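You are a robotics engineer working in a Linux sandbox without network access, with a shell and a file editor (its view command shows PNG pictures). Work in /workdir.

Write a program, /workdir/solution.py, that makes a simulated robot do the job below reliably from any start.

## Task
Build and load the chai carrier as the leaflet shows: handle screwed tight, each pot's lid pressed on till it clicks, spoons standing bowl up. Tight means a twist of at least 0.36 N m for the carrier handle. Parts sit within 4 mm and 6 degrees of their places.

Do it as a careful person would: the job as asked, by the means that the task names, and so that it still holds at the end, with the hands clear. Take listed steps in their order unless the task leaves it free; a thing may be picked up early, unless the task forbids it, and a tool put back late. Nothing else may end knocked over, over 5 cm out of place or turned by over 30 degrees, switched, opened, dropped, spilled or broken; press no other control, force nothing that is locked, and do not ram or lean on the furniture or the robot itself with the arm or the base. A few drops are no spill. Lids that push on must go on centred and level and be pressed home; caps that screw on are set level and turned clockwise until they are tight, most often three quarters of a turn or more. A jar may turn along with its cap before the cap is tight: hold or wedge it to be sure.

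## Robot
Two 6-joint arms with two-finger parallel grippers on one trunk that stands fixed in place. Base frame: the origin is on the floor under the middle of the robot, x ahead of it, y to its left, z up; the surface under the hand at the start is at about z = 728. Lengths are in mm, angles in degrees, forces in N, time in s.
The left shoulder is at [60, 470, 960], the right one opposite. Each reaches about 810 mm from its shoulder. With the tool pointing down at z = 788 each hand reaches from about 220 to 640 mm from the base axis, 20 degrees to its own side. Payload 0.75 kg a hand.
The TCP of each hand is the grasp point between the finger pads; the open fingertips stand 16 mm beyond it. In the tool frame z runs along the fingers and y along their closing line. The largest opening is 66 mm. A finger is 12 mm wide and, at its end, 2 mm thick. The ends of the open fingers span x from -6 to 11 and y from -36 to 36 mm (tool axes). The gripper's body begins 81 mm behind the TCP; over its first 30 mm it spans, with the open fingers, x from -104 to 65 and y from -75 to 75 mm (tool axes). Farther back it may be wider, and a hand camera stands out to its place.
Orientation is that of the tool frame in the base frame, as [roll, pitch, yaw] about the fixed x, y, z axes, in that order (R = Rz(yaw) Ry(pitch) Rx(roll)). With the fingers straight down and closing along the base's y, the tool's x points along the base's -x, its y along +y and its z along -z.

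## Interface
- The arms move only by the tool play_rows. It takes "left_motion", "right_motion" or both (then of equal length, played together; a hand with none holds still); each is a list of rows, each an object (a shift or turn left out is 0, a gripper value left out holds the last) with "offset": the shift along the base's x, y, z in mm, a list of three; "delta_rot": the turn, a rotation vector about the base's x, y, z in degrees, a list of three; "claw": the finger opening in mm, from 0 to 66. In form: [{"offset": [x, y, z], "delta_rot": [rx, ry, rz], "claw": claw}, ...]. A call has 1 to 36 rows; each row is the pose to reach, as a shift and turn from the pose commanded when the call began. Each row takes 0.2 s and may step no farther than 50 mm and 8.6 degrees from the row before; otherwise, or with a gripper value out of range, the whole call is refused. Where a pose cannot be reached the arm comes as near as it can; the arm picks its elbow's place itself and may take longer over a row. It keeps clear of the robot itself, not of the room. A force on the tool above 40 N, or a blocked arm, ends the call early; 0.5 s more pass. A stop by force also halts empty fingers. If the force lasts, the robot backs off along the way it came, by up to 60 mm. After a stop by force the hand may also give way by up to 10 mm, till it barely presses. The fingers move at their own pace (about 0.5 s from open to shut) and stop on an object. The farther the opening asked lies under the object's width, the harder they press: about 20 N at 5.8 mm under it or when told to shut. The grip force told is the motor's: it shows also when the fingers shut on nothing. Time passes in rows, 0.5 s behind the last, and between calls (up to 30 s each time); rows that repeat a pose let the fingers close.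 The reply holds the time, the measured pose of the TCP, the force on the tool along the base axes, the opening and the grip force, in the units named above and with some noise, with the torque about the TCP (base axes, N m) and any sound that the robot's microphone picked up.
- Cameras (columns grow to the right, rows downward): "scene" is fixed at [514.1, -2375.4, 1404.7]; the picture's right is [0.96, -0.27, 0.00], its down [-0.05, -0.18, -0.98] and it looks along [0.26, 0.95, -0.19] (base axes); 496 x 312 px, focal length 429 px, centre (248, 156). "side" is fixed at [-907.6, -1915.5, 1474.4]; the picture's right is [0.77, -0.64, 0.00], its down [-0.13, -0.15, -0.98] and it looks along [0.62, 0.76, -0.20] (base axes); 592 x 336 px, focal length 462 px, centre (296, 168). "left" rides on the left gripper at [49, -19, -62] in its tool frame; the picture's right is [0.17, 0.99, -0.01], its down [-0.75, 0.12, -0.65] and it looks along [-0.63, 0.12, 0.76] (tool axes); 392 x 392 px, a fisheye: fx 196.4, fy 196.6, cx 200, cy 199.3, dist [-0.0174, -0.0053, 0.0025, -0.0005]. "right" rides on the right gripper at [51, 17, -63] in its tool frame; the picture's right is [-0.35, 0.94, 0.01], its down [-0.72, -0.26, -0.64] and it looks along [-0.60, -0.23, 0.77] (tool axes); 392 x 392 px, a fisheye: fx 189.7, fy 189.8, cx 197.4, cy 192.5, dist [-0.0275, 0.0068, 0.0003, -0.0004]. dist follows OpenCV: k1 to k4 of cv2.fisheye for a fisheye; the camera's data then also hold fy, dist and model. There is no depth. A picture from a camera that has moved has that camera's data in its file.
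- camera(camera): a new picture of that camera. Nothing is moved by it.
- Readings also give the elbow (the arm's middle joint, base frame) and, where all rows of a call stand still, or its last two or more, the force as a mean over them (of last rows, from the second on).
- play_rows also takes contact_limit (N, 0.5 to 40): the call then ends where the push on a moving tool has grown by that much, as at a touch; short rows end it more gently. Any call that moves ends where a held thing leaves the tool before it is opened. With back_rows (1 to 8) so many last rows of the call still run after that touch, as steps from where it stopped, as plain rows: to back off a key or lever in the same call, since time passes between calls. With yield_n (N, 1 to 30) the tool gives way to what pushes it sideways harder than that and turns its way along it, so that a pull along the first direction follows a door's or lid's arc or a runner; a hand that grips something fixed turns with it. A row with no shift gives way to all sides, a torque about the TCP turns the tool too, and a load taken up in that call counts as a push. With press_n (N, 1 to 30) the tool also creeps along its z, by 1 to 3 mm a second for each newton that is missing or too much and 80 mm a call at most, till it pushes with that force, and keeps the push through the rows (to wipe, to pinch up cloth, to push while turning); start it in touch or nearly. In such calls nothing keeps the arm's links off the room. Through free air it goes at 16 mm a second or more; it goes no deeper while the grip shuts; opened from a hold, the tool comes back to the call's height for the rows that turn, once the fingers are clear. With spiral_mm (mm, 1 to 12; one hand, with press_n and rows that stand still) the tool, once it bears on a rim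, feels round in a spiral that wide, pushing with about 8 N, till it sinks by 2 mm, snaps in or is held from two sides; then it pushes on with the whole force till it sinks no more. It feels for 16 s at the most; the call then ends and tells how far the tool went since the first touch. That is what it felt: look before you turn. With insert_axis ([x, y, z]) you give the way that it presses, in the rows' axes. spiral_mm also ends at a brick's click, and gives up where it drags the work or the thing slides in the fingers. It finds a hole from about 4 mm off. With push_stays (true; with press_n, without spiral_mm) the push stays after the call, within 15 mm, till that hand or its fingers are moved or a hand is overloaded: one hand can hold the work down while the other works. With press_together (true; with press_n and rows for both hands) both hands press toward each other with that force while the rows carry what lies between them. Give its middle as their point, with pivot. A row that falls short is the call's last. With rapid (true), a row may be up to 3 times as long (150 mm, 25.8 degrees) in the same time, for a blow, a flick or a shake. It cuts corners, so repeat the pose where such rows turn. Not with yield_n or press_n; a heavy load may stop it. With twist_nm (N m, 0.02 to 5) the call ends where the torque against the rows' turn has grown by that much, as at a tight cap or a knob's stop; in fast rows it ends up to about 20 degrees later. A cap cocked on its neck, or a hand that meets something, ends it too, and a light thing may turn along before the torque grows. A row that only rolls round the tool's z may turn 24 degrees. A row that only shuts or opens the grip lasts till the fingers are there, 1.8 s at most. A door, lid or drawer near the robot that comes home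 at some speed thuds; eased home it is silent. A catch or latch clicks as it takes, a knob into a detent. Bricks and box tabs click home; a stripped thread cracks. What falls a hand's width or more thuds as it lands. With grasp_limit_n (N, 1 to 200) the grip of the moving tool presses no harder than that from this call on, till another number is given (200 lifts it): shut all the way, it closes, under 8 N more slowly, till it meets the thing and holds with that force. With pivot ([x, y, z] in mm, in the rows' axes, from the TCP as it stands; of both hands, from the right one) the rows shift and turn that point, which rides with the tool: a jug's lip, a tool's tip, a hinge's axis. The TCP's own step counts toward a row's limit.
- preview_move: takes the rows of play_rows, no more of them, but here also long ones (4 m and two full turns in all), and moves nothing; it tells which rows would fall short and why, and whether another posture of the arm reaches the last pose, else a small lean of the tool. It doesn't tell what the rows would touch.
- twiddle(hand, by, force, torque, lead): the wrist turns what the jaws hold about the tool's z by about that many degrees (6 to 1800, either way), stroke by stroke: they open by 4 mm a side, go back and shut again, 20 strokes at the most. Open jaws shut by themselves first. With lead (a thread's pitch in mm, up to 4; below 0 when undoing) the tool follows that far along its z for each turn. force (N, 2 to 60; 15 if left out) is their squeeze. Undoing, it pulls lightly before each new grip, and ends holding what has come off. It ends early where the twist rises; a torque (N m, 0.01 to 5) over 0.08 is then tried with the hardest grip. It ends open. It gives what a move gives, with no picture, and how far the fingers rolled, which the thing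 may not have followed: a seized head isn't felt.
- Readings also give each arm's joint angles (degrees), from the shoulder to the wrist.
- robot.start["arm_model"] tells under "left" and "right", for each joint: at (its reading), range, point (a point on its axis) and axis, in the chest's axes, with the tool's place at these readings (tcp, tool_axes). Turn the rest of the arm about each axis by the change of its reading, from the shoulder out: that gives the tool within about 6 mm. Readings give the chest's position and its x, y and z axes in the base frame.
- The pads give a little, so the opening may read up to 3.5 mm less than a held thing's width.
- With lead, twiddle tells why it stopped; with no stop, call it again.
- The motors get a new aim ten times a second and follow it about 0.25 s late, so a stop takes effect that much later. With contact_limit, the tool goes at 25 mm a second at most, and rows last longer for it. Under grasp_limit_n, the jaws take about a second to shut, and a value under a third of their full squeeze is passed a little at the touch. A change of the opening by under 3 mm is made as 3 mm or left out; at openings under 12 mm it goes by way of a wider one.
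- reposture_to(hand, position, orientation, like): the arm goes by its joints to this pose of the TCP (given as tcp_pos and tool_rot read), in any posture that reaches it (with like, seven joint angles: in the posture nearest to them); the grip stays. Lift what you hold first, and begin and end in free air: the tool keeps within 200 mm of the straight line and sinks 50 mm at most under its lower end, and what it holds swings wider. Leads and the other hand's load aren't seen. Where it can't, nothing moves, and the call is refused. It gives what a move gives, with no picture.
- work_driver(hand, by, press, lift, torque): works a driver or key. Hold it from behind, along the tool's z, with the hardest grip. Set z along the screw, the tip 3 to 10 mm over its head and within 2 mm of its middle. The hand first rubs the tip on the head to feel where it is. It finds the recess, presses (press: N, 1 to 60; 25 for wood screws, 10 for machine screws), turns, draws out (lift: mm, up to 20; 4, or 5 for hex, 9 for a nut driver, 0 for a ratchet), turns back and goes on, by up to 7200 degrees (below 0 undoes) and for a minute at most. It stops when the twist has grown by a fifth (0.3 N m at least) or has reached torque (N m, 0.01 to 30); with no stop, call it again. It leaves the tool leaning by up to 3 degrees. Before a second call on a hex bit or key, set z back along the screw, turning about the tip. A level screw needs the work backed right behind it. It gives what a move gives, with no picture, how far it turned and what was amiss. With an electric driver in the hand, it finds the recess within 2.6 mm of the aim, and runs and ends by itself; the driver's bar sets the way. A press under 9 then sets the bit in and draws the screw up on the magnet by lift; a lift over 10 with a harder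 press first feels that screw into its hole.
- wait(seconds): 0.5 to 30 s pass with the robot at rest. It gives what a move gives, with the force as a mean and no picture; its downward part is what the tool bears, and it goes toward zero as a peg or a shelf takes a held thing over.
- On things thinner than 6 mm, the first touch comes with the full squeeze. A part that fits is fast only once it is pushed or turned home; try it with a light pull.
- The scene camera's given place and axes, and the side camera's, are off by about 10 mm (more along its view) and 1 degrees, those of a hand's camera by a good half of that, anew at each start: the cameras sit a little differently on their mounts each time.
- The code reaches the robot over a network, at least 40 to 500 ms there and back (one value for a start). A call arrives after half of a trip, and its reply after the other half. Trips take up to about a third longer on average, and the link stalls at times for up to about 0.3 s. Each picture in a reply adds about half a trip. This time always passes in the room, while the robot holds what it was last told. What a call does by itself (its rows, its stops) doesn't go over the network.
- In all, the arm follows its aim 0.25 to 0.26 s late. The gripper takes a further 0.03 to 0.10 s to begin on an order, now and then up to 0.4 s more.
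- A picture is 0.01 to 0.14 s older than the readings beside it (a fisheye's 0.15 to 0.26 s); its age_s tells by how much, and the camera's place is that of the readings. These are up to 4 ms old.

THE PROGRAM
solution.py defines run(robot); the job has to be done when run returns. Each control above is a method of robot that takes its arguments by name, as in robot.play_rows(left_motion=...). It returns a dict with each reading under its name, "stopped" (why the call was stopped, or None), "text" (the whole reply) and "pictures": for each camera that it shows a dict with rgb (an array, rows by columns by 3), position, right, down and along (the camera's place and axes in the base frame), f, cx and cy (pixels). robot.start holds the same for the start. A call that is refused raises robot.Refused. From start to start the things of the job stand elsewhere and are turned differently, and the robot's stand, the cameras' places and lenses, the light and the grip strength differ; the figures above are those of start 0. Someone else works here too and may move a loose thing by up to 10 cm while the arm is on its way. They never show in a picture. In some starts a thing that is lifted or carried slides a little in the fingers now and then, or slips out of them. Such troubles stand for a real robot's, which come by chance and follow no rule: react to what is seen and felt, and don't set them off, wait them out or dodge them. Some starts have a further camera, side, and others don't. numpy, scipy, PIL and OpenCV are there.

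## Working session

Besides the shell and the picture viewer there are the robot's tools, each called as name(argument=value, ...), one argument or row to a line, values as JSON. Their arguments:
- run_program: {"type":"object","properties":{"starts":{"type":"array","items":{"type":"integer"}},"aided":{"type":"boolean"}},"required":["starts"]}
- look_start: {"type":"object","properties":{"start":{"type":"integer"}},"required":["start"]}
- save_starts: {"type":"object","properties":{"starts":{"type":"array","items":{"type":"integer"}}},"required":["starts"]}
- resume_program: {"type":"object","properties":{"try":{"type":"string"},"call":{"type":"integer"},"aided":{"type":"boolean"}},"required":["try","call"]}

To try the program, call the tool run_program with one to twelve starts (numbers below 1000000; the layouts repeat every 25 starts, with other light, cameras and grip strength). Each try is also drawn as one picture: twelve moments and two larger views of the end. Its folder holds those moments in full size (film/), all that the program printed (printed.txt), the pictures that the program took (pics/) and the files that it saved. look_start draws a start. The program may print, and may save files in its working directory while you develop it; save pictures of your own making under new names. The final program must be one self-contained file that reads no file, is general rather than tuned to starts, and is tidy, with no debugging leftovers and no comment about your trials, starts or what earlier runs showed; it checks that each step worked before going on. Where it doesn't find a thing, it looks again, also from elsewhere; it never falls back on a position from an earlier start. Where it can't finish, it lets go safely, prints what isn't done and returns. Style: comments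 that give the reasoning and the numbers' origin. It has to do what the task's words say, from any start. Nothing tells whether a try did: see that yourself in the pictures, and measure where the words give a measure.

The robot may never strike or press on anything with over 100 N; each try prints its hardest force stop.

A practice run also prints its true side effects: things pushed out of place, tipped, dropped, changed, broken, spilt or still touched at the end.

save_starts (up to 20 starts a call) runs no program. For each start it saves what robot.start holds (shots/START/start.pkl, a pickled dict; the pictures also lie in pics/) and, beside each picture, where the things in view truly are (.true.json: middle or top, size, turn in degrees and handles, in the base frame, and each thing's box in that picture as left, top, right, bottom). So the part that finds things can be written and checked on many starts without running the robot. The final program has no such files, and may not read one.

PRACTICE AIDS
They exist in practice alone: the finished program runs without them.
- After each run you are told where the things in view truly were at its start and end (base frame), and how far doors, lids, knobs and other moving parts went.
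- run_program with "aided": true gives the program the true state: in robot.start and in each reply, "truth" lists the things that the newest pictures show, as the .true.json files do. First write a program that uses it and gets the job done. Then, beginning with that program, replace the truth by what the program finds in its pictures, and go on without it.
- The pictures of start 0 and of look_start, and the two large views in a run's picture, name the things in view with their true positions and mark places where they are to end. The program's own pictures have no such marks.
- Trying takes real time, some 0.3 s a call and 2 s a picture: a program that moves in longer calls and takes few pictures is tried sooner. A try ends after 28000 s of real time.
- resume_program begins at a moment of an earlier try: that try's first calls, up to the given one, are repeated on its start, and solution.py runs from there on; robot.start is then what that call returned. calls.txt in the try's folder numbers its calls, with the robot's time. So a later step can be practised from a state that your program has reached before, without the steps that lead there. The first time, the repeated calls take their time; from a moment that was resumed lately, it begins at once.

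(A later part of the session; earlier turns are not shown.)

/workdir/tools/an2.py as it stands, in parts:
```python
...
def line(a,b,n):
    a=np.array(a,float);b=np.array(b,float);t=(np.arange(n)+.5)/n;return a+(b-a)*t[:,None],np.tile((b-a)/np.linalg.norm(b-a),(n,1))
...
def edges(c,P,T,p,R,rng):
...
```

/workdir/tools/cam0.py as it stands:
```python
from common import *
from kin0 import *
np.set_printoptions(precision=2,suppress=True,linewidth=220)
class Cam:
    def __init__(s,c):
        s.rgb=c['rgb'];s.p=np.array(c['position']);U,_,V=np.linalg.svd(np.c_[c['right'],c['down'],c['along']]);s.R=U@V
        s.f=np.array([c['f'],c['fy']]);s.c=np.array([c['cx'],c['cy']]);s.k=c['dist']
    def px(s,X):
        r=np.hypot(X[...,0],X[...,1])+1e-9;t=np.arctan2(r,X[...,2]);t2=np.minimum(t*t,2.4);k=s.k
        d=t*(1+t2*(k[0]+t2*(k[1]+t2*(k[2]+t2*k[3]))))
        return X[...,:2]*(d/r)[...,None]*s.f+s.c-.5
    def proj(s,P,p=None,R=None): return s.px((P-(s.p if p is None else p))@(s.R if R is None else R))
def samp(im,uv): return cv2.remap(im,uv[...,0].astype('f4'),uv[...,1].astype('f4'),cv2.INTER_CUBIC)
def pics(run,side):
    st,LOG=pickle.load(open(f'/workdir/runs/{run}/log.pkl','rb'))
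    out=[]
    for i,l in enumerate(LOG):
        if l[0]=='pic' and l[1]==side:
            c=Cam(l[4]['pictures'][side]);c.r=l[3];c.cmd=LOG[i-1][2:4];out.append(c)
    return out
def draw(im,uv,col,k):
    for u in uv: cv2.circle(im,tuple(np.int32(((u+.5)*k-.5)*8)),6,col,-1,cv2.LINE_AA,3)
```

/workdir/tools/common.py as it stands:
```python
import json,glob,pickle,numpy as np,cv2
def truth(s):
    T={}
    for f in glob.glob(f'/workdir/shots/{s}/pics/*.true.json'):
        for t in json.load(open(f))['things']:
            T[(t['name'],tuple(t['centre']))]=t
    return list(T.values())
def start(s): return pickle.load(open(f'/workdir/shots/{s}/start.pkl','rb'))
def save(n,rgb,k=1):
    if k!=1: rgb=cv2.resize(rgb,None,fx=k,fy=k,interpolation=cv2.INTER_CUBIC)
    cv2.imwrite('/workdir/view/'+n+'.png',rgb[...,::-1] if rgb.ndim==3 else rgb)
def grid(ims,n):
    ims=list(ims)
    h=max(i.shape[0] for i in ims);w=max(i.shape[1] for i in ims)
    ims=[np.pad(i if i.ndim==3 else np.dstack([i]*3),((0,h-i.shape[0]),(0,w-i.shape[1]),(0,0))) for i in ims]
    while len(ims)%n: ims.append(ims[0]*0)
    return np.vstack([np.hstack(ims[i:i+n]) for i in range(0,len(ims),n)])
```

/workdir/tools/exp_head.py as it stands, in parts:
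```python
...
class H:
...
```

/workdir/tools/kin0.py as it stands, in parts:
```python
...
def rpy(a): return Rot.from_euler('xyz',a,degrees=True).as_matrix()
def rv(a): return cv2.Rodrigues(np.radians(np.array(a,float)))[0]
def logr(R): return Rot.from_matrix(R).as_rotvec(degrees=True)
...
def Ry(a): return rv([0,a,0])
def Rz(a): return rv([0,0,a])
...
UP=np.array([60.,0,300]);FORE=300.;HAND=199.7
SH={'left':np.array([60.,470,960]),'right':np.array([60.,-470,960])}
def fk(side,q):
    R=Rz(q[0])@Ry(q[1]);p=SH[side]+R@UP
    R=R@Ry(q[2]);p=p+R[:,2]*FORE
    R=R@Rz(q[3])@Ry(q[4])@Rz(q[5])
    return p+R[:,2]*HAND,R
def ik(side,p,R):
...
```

```bash
cd /workdir/tools; cat > an5.py <<'E'
from an2 import *
import sys
out=pickle.load(open('/workdir/view/cal2.pkl','rb'))
def chain(side,q):
    R0=Rz(q[0]);R1=R0@Ry(q[1]);e=SH[side]+R1@UP;R2=R1@Ry(q[2]);w=e+R2[:,2]*FORE;R3=R2@Rz(q[3]);R=R3@Ry(q[4])@Rz(q[5])
    return np.array([SH[side],SH[side],e,w,w,w]),np.array([R0[:,2],R0[:,1],R0[:,1],R2[:,2],R3[:,1],R[:,2]]),w+R[:,2]*HAND,R
def grav(side,q):
    P,A,p,R=chain(side,q)
    m=[(1,.8,(P[1]+P[2])/2+.15*(P[2]-P[1])),(2,.75,(P[2]+P[3])/2),(5,.8,p-R[:,2]*110-R[:,0]*10)]
    return np.array([sum(mm*9.81e-3*np.cross(x-P[j],[0,0,-1])@A[j] for k,mm,x in m if k>=j) for j in range(6)])
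for key,C in out.items():
    side=key[1]
    for c in C:c.tp=np.array(c.r[side+'_tcp_pos']);c.tR=rpy(c.r[side+'_tool_rot'])
    hp=np.mean([c.tR.T@(c.p-c.tp) for c in C],0);hR=Rot.from_matrix([c.tR.T@c.R for c in C]).mean().as_matrix()
    for c in C:
        c.hp,c.hR=hp,hR;R=c.R@hR.T;c.q=ik(side,c.p-R@hp,R);c.g=grav(side,c.q);c.lag=c.q-ik(side,*c.cmd)-[0,1.05,.5,0,0,0];c.L=np.linalg.cholesky(c.H).T
TERMS=dict(off=6,he=6,base=3,brot=2,flex=6,sgn=6,dir=6,off2=6,flex2=6,sgn2=6,len=3)
def model(c,side,P):
    dq=P['off']+P['flex']*c.g+P['sgn']*np.tanh(c.g/.1)+P['dir']*np.tanh(c.lag/.1)
    p,R=fk(side,c.q+dq)
    p=fk(side,c.q+dq+P['off2']+P['flex2']*c.g+P['sgn2']*np.tanh(c.g/.1))[0]
    B=rv([*P['brot'],0]);p=SH[side]+B@(p-SH[side])+P['base'];R=B@R
    return p+R@(c.hp+P['he'][:3]),R@rv(P['he'][3:])@c.hR
def fit(key,terms,show=False):
    C=out[key]
    def un(x):
        P={k:np.zeros(n) for k,n in TERMS.items()};i=0
        for t in terms:P[t]=x[i:i+TERMS[t]];i+=TERMS[t]
        return P
    def err(x):
        P=un(x);E=[]
        for c in C:
            p,R=model(c,key[1],P);E.append(np.r_[logr(R@c.R.T),p-c.p]-c.x)
        return np.array(E)
    pr=np.concatenate([{'he':[.1]*3+[1]*3,'base':[.03]*3}.get(t,[.2]*TERMS[t]) for t in terms])*.5
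    s=least_squares(lambda x:np.r_[np.concatenate([c.L@e for c,e in zip(C,err(x))]),x*pr],pr*0,max_nfev=6)
    E=err(s.x);print(key,terms,'cost %.0f'%s.cost,E.std(0))
    if show:print('    ',{t:un(s.x)[t] for t in terms})
    return E
if __name__=='__main__':
  for key in list(out)[4:]:
    for t in (['off','he','base'],['off','he','base','off2'],['off','he','base','flex'],['off','he','base','flex','sgn'],['off','he','base','flex','sgn','dir'],['off','he','base','flex','sgn','brot'],['off','he','base','flex','sgn','off2','flex2','sgn2']):
        fit(key,t,True)
E
python3 an5.py | sed 's/array//g'
```

```text
('005_start50', 'left') ['off', 'he', 'base'] cost 104 [0.12 0.12 0.06 0.57 0.6  0.79]
     {'off': ([-1.35,  0.35,  0.17,  2.79,  0.94, -0.38]), 'he': ([-5.57,  4.58,  5.68, -0.49, -0.06, -0.05]), 'base': ([9.44, 0.69, 1.66])}
('005_start50', 'left') ['off', 'he', 'base', 'off2'] cost 85 [0.09 0.11 0.06 0.51 0.44 0.72]
     {'off': ([-1.29,  0.24,  0.2 ,  2.89,  0.95, -0.35]), 'he': ([-5.71,  4.81,  5.29, -0.46, -0.03, -0.05]), 'base': ([9.81, 0.14, 1.78]), 'off2': ([-0.05,  0.11,  0.05, -0.28,  0.13, -0.01])}
('005_start50', 'left') ['off', 'he', 'base', 'flex'] cost 78 [0.11 0.13 0.05 0.6  0.6  0.76]
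     {'off': ([-1.31,  0.58,  0.37,  2.79,  0.94, -0.33]), 'he': ([-5.56,  4.69,  6.  , -0.48, -0.07, -0.04]), 'base': ([8.69, 0.95, 2.47]), 'flex': ([ 0.  , -0.01, -0.11,  0.09,  0.29, -1.02])}
('005_start50', 'left') ['off', 'he', 'base', 'flex', 'sgn'] cost 77 [0.11 0.12 0.05 0.59 0.59 0.76]
     {'off': ([-1.31,  0.27,  0.2 ,  2.8 ,  0.94, -0.34]), 'he': ([-5.57,  4.67,  6.01, -0.48, -0.07, -0.05]), 'base': ([8.79, 0.87, 2.45]), 'flex': ([-0.  , -0.01, -0.11, -0.07,  0.33, -0.61]), 'sgn': ([ 0.  ,  0.27,  0.2 ,  0.03, -0.02, -0.04])}
('005_start50', 'left') ['off', 'he', 'base', 'flex', 'sgn', 'dir'] cost 68 [0.12 0.13 0.06 0.6  0.65 0.76]
     {'off': ([-1.29,  0.3 ,  0.15,  2.79,  0.98, -0.32]), 'he': ([-5.49,  4.65,  5.66, -0.5 , -0.08, -0.05]), 'base': ([8.55, 0.92, 2.14]), 'flex': ([ 0.  , -0.01, -0.1 ,  0.02,  0.29, -1.7 ]), 'sgn': ([-0.  ,  0.3 ,  0.15, -0.  , -0.03,  0.07]), 'dir': ([ 0.01,  0.  , -0.01,  0.02, -0.  , -0.01])}
('005_start50', 'left') ['off', 'he', 'base', 'flex', 'sgn', 'brot'] cost 61 [0.1  0.13 0.05 0.55 0.57 0.4 ]
     {'off': ([-1.31,  0.36,  0.13,  2.77,  0.95, -0.34]), 'he': ([-5.64,  4.73,  5.94, -0.47, -0.06, -0.05]), 'base': ([7.22, 0.99, 1.37]), 'flex': ([-0.  , -0.02, -0.1 , -0.15,  0.29,  0.03]), 'sgn': ([-0.  ,  0.36,  0.13,  0.03, -0.01, -0.12]), 'brot': ([ 0.04, -0.38])}
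('005_start50', 'left') ['off', 'he', 'base', 'flex', 'sgn', 'off2', 'flex2', 'sgn2'] cost 62 [0.1  0.12 0.05 0.54 0.53 0.74]
     {'off': ([-1.25,  0.35,  0.41,  2.9 ,  0.82, -0.31]), 'he': ([-5.46,  4.82,  4.95, -0.47, -0.07, -0.05]), 'base': ([ 9.11,  0.5 , -0.05]), 'flex': ([ 0.  , -0.02, -0.24, -0.34,  0.95,  1.59]), 'sgn': ([-0.  ,  0.35,  0.41,  0.15, -0.18, -0.29]), 'off2': ([-0.08, -0.22, -0.2 , -0.19,  0.48, -0.  ]), 'flex2': ([-0.  ,  0.03,  0.08,  0.31, -1.69, -0.  ]), 'sgn2': ([-0.  , -0.22, -0.2 , -0.27,  0.39, -0.  ])}
('005_start50', 'right') ['off', 'he', 'base'] cost 379 [0.11 0.13 0.05 0.6  0.6  0.35]
     {'off': ([-0.69,  0.09,  0.08,  0.53, -1.55, -4.75]), 'he': ([-0.95,  2.42, -9.78, -0.36, -0.35, -0.21]), 'base': ([-8.76,  1.71,  1.08])}
('005_start50', 'right') ['off', 'he', 'base', 'off2'] cost 372 [0.11 0.14 0.07 0.77 0.62 0.4 ]
     {'off': ([-0.82,  0.02,  0.04,  0.58, -1.35, -4.88]), 'he': ([-0.82,  2.41, -9.59, -0.37, -0.38, -0.22]), 'base': ([-9.04,  1.6 ,  1.72]), 'off2': ([ 0.15,  0.08,  0.13, -0.19, -0.47,  0.01])}
('005_start50', 'right') ['off', 'he', 'base', 'flex'] cost 351 [0.1  0.14 0.11 0.69 0.61 0.37]
     {'off': ([-0.72,  0.11,  0.06,  0.55, -1.59, -4.84]), 'he': ([-0.76,  2.53, -8.29, -0.32, -0.43, -0.22]), 'base': ([-8.8 ,  1.78,  2.7 ]), 'flex': ([ 0.  , -0.  ,  0.02,  0.48,  0.28, -6.88])}
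('005_start50', 'right') ['off', 'he', 'base', 'flex', 'sgn'] cost 341 [0.1  0.12 0.1  0.62 0.58 0.4 ]
     {'off': ([-0.7 ,  0.03, -0.01,  0.53, -1.55, -4.81]), 'he': ([-0.93,  2.63, -8.61, -0.31, -0.39, -0.22]), 'base': ([-8.83,  1.76,  1.97]), 'flex': ([ 0.  , -0.01,  0.05, -0.03,  0.34,  7.77]), 'sgn': ([ 0.  ,  0.03, -0.01,  0.08, -0.06, -1.43])}
('005_start50', 'right') ['off', 'he', 'base', 'flex', 'sgn', 'dir'] cost 306 [0.11 0.14 0.08 0.69 0.6  0.37]
     {'off': ([-0.66,  0.05,  0.2 ,  0.51, -1.71, -4.75]), 'he': ([-0.71,  2.53, -7.98, -0.35, -0.43, -0.22]), 'base': ([-8.45,  1.71,  3.14]), 'flex': ([ 0.  , -0.01, -0.05,  0.11,  0.64,  5.43]), 'sgn': ([-0.  ,  0.05,  0.2 ,  0.05, -0.02, -1.15]), 'dir': ([ 0.  , -0.02,  0.02,  0.01, -0.04,  0.01])}
('005_start50', 'right') ['off', 'he', 'base', 'flex', 'sgn', 'brot'] cost 340 [0.1  0.13 0.1  0.65 0.64 0.39]
     {'off': ([-0.71,  0.25, -0.09,  0.53, -1.56, -4.82]), 'he': ([-0.94,  2.6 , -8.54, -0.32, -0.4 , -0.22]), 'base': ([-9.4 ,  1.22,  2.12]), 'flex': ([-0.  , -0.02,  0.06,  0.08,  0.35,  7.75]), 'sgn': ([ 0.  ,  0.25, -0.09,  0.07, -0.06, -1.44]), 'brot': ([ 0.17, -0.16])}
('005_start50', 'right') ['off', 'he', 'base', 'flex', 'sgn', 'off2', 'flex2', 'sgn2'] cost 319 [0.16 0.17 0.1  0.84 0.84 0.49]
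     {'off': ([-0.93,  0.22, -0.  ,  0.53, -1.26, -5.02]), 'he': ([-0.32,  2.32, -7.68, -0.36, -0.52, -0.22]), 'base': ([-9.63,  1.46,  3.5 ]), 'flex': ([-0.  , -0.02, -0.05, -1.95, -0.07,  7.89]), 'sgn': ([ 0.  ,  0.22, -0.  ,  0.54, -0.23, -1.61]), 'off2': ([ 0.24, -0.1 , -0.21, -0.16, -0.73, -0.  ]), 'flex2': ([0.  , 0.  , 0.22, 4.53, 1.23, 0.  ]), 'sgn2': ([ 0.  , -0.1 , -0.21, -1.04,  0.33, -0.  ])}
```

```bash
cd /workdir/tools; python3 -c "
from cam0 import *
ims=[]
for run,side in(('005_start25','left'),('005_start50','right')):
    C=pics(run,side);m=np.mean([c.rgb for c in C],0);m=np.clip((m/150)**.7*255,0,255).astype('u1')[120:,:]
    m=cv2.resize(m,None,fx=3,fy=3,interpolation=cv2.INTER_CUBIC)
    c=C[0];R=rpy(c.r[side+'_tool_rot']);p=np.array(c.r[side+'_tcp_pos'])
    draw(m,c.proj(np.array([[x,y,z] for x in(-6,0,6) for y in(-33,33) for z in(16,0)])@R.T+p)-[0,120],(0,255,0),3)
    ims.append(m)
save('a',np.vstack(ims))"
```

```text
(no output)
```

View /workdir/view/a.png

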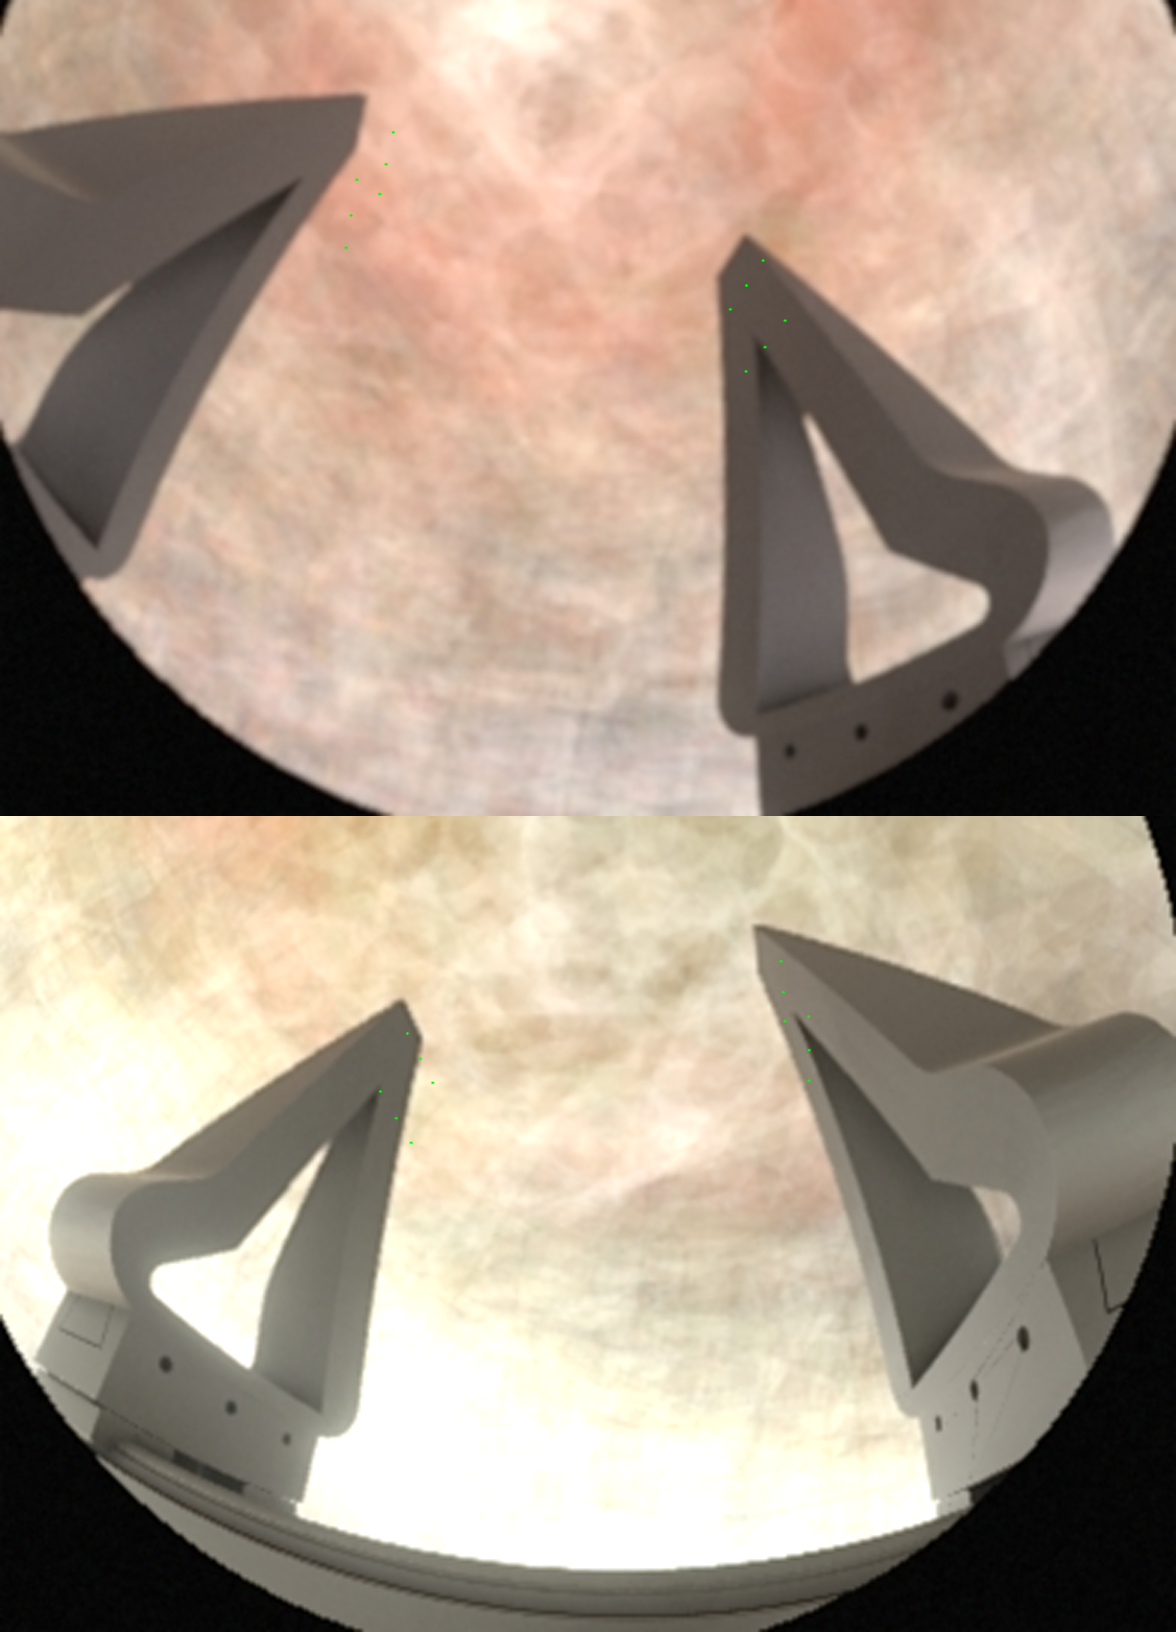

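```bash
cd /workdir/tools; cat > an6.py <<'E'
from an2 import *
def toolcam(c,r,side):
    R=rpy(r[side+'_tool_rot']);p=np.array(r[side+'_tcp_pos']);c.p=R.T@(c.p-p);c.R=R.T@c.R;c.c=c.c+[1,1.5];return c
def ray(c,u):
    m=(np.array(u)-c.c+.5)/c.f;d=np.linalg.norm(m);t=d
    for _ in range(8):t=d/(1+np.polyval([*c.k[::-1],0],t*t))
    return c.R@np.r_[m/d*np.sin(t),np.cos(t)]
c=pics('005_start50','right')[0];c=toolcam(c,c.r,'right');c.p=c.p+[-.9,2.4,-8.5];c.R=rv([-.3,-.4,-.2])@c.R
U=lambda x,y:[x/3,(y-816)/3+120]
for y,L in((-33,[(402,998),(421,1040),(358,1410)]),(33,[(754,925),(760,972),(893,1392)])):
    for u in L:r=ray(c,U(*u));print(c.p+r*(y-c.p[1])/r[1])
def sym(a,b):
    r1=ray(c,U(*a))*[1,-1,1];r2=ray(c,U(*b));t=np.linalg.lstsq(np.c_[r1,-r2],c.p-c.p*[1,-1,1],rcond=None)[0];return c.p+r2*t[1]
print('knee',sym((195,1180),(925,1072)),'bulge',sym((112,1250),(1052,1170)),'hole',sym((166,1364),(1023,1338)))
n1=np.cross(ray(c,U(402,998)),ray(c,U(150,1160)))*[1,-1,1];n2=np.cross(ray(c,U(754,925)),ray(c,U(1040,1018)));d=np.cross(n1,n2);print(d/-d[2])
E
python3 an6.py
```

```text
[  7.66 -33.    16.51]
[ -2.28 -33.    16.02]
[-16.8  -33.   -53.53]
[ 9.26 33.   13.47]
[ 0.55 33.   12.53]
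[ -0.47  33.   -59.31]
knee [ 21.66  37.13 -40.86] bulge [ 23.67  41.48 -54.73] hole [ 10.87  41.52 -61.45]
[ 0.24  0.38 -1.  ]
```

```bash
cd /workdir/tools; cat >> an6.py <<'E'
print('C end',sym((358,1410),(893,1392)),'A',sym((402,998),(754,925)),'B',sym((421,1040),(760,972)))
def fingers(g):
    xa,xb,cx,cy,ax,ay,ta,ya=g;L=[]
    for s in(1,-1):
        A=np.array([xa,(33+ya)*s,16]);B=np.array([xb,(33-ya)*s,16]);dc=np.array([cx,cy*s,-1]);da=np.array([ax,ay*s,-1]);A2=A+[0,ta*s,0]
        for a,b,n in((A2+da*40,A2+da*2,16),(A+.1*(B-A),B+.1*(A-B),8),(B+dc*2,B+dc*62,24)):
            L.append(line(*((a,b) if s>0 else (b,a)),n))
    return np.vstack([l[0] for l in L]),np.vstack([l[1] for l in L])
Cs=[]
for s in range(28):
    d=start(s)
    for side in('left','right'):Cs.append(toolcam(Cam(d['pictures'][side]),d,side))
for run in('005_start0','005_start25','005_start50'):
    for side in('left','right'):
        C=pics(run,side);c=C[0];c.rgb=np.mean([c.rgb for c in C],0);Cs.append(toolcam(c,c.r,side))
g=np.array([8.5,-1,-.1,.12,.24,.38,.5,0])
for c in Cs:
    c.mask=np.ones((392,392),'f4');im=np.log(cv2.GaussianBlur(c.rgb.astype('f4').max(2),(0,0),1)+10)
    P,T=fingers(g);D=np.stack(np.meshgrid(*[np.arange(-15,15.1,1.5)]*3),-1).reshape(-1,1,3)
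    u=c.proj(P-D);t=c.proj(P+T*.1-D)-u;t/=np.linalg.norm(t,axis=2)[...,None];n=t[...,::-1]*[-1,1]
    sc=np.tanh(2*(samp(im,u+n*2.5)-samp(im,u-n*2.5))).mean(1);c.x=np.r_[0,0,0,D[abs(sc).argmax(),0]];c.sc=sc[abs(sc).argmax()]
print(np.array([c.sc for c in Cs]))
for rng in(6,5,4,3,3,2,2,2):
    N=8+6*len(Cs);H=np.eye(N)*1e-4;b=np.zeros(N);rr=[]
    for i,c in enumerate(Cs):
        e,n,ok=edges(c,*fingers(g),c.p+c.x[3:],rv(c.x[:3])@c.R,rng)
        res=lambda z:((c.proj(fingers(z[:8])[0],c.p+z[11:],rv(z[8:11])@c.R)-e)*n).sum(1)[ok]
        z=np.r_[g,c.x];r=res(z);J=np.array([(res(z+d)-r)/1e-3 for d in np.eye(14)*1e-3]).T
        w=1/(1+(r/(rng/4))**2);ix=np.r_[:8,8+6*i:14+6*i];H[np.ix_(ix,ix)]+=J.T@(J*w[:,None]);b[ix]+=J.T@(w*r);rr.append(np.median(abs(r)))
        pr=np.array([1/.4**2]*3+[1/5**2]*3)*.25;H[ix[8:],ix[8:]]+=pr;b[ix[8:]]+=pr*c.x
    d=-np.linalg.solve(H,b);g+=d[:8]
    for i,c in enumerate(Cs):c.x=c.x+d[8+6*i:14+6*i]
    print(g.round(3).tolist(),np.mean(rr).round(2))
X=np.array([c.x for c in Cs]);print(X[0::2].mean(0),X[1::2].mean(0),X.std(0),abs(X).max(0));print(X[[0,1,50,51]]);print(X[-6:]);print(np.array(rr))
E
python3 an6.py | tail -n +9; python3 -c "
from an5 import *
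for k in out: fit(k,['off','he','base'],True)"
```

```text
C end [-27.82  40.76 -52.45] A [ 6.99 33.78 17.91] B [-2.86 33.99 18.04]
[0.71 0.74 0.61 0.62 0.62 0.59 0.64 0.66 0.61 0.66 0.63 0.59 0.61 0.52 0.68 0.65 0.58 0.7  0.7  0.72 0.62 0.67 0.69 0.61 0.62 0.64 0.57 0.67 0.6  0.64 0.64 0.67 0.65 0.67 0.71 0.68 0.65 0.7  0.62 0.7  0.64 0.6  0.63
 0.7  0.62 0.67 0.7  0.7  0.71 0.63 0.64 0.71 0.68 0.65 0.62 0.64 0.69 0.67 0.57 0.69 0.56 0.67]
[8.142, -2.659, -0.049, 0.085, 0.202, 0.422, 2.138, 0.052] 1.56
[8.007, -3.128, -0.029, 0.072, 0.197, 0.432, 2.587, 0.046] 0.44
[7.951, -3.399, -0.024, 0.069, 0.195, 0.437, 2.796, 0.013] 0.29
[7.945, -3.547, -0.022, 0.068, 0.195, 0.438, 2.841, -0.012] 0.23
[7.943, -3.664, -0.021, 0.067, 0.195, 0.439, 2.884, -0.03] 0.21
[7.99, -3.686, -0.021, 0.066, 0.196, 0.437, 2.775, -0.037] 0.17
[8.039, -3.706, -0.021, 0.065, 0.196, 0.436, 2.664, -0.04] 0.17
[8.069, -3.721, -0.021, 0.065, 0.197, 0.435, 2.592, -0.041] 0.17
[ 0.04  0.03 -0.01 -0.32  0.17 -0.43] [ 0.07 -0.03 -0.1   0.32 -0.57 -1.25] [0.26 0.26 0.36 3.97 3.39 5.15] [ 1.01  0.68  0.97 10.53  7.91 14.82]
[[-0.04 -0.08 -0.12  3.85 -1.15 -9.06]
 [-0.04  0.22 -0.3   4.91 -0.31 -4.56]
 [ 0.5   0.09 -0.68 -2.09  6.86 -0.75]
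 [-0.05  0.16 -0.17  3.77  1.1   2.88]]
[[-0.09  0.04 -0.17  3.42 -1.58 -8.99]
 [-0.19  0.08 -0.27  4.74 -0.7  -4.08]
 [ 0.31  0.   -0.73 -1.84  6.53 -1.02]
 [-0.11  0.11 -0.29  3.92  0.99  2.98]
 [ 0.02  0.26  0.08 -5.68  5.54  6.21]
 [-0.03  0.08 -0.07 -1.1   2.87 -9.23]]
[0.14 0.18 0.12 0.14 0.18 0.16 0.26 0.18 0.14 0.12 0.14 0.15 0.3  0.14 0.12 0.08 0.17 0.22 0.17 0.16 0.16 0.2  0.19 0.2  0.25 0.23 0.22 0.21 0.16 0.13 0.17 0.15 0.1  0.14 0.13 0.2  0.13 0.26 0.1  0.19 0.16 0.19 0.15
 0.29 0.15 0.18 0.15 0.18 0.18 0.11 0.17 0.24 0.15 0.18 0.16 0.19 0.13 0.12 0.11 0.14 0.15 0.1 ]
('005_start0', 'left') ['off', 'he', 'base'] cost 68 [0.07 0.11 0.04 0.58 0.32 0.74]
     {'off': array([-1.28,  0.37,  0.24,  2.87,  0.88, -0.65]), 'he': array([  4.24,  -1.35, -10.39,  -0.31,  -0.36,  -0.03]), 'base': array([8.56, 0.23, 1.8 ])}
('005_start0', 'right') ['off', 'he', 'base'] cost 67 [0.09 0.2  0.07 0.96 0.49 0.51]
     {'off': array([-0.52,  0.14, -0.04,  0.57, -1.46, -4.85]), 'he': array([ 5.51, -0.71, -5.51, -0.28, -0.51, -0.17]), 'base': array([-7.36,  1.21,  0.9 ])}
('005_start25', 'left') ['off', 'he', 'base'] cost 73 [0.13 0.16 0.05 0.84 0.64 0.82]
     {'off': array([-1.29,  0.44,  0.2 ,  2.88,  0.86, -0.77]), 'he': array([-1.97,  7.72, -1.42,  0.61, -0.31, -0.09]), 'base': array([8.57, 0.43, 2.44])}
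('005_start25', 'right') ['off', 'he', 'base'] cost 87 [0.09 0.26 0.06 1.41 0.45 0.58]
     {'off': array([-0.5 ,  0.11, -0.03,  0.56, -1.42, -4.97]), 'he': array([ 4.46,  0.77,  1.77, -0.4 , -0.44, -0.2 ]), 'base': array([-7.21,  1.3 ,  0.28])}
('005_start50', 'left') ['off', 'he', 'base'] cost 104 [0.12 0.12 0.06 0.57 0.6  0.79]
     {'off': array([-1.35,  0.35,  0.17,  2.79,  0.94, -0.38]), 'he': array([-5.57,  4.58,  5.68, -0.49, -0.06, -0.05]), 'base': array([9.44, 0.69, 1.66])}
('005_start50', 'right') ['off', 'he', 'base'] cost 379 [0.11 0.13 0.05 0.6  0.6  0.35]
     {'off': array([-0.69,  0.09,  0.08,  0.53, -1.55, -4.75]), 'he': array([-0.95,  2.42, -9.78, -0.36, -0.35, -0.21]), 'base': array([-8.76,  1.71,  1.08])}
```

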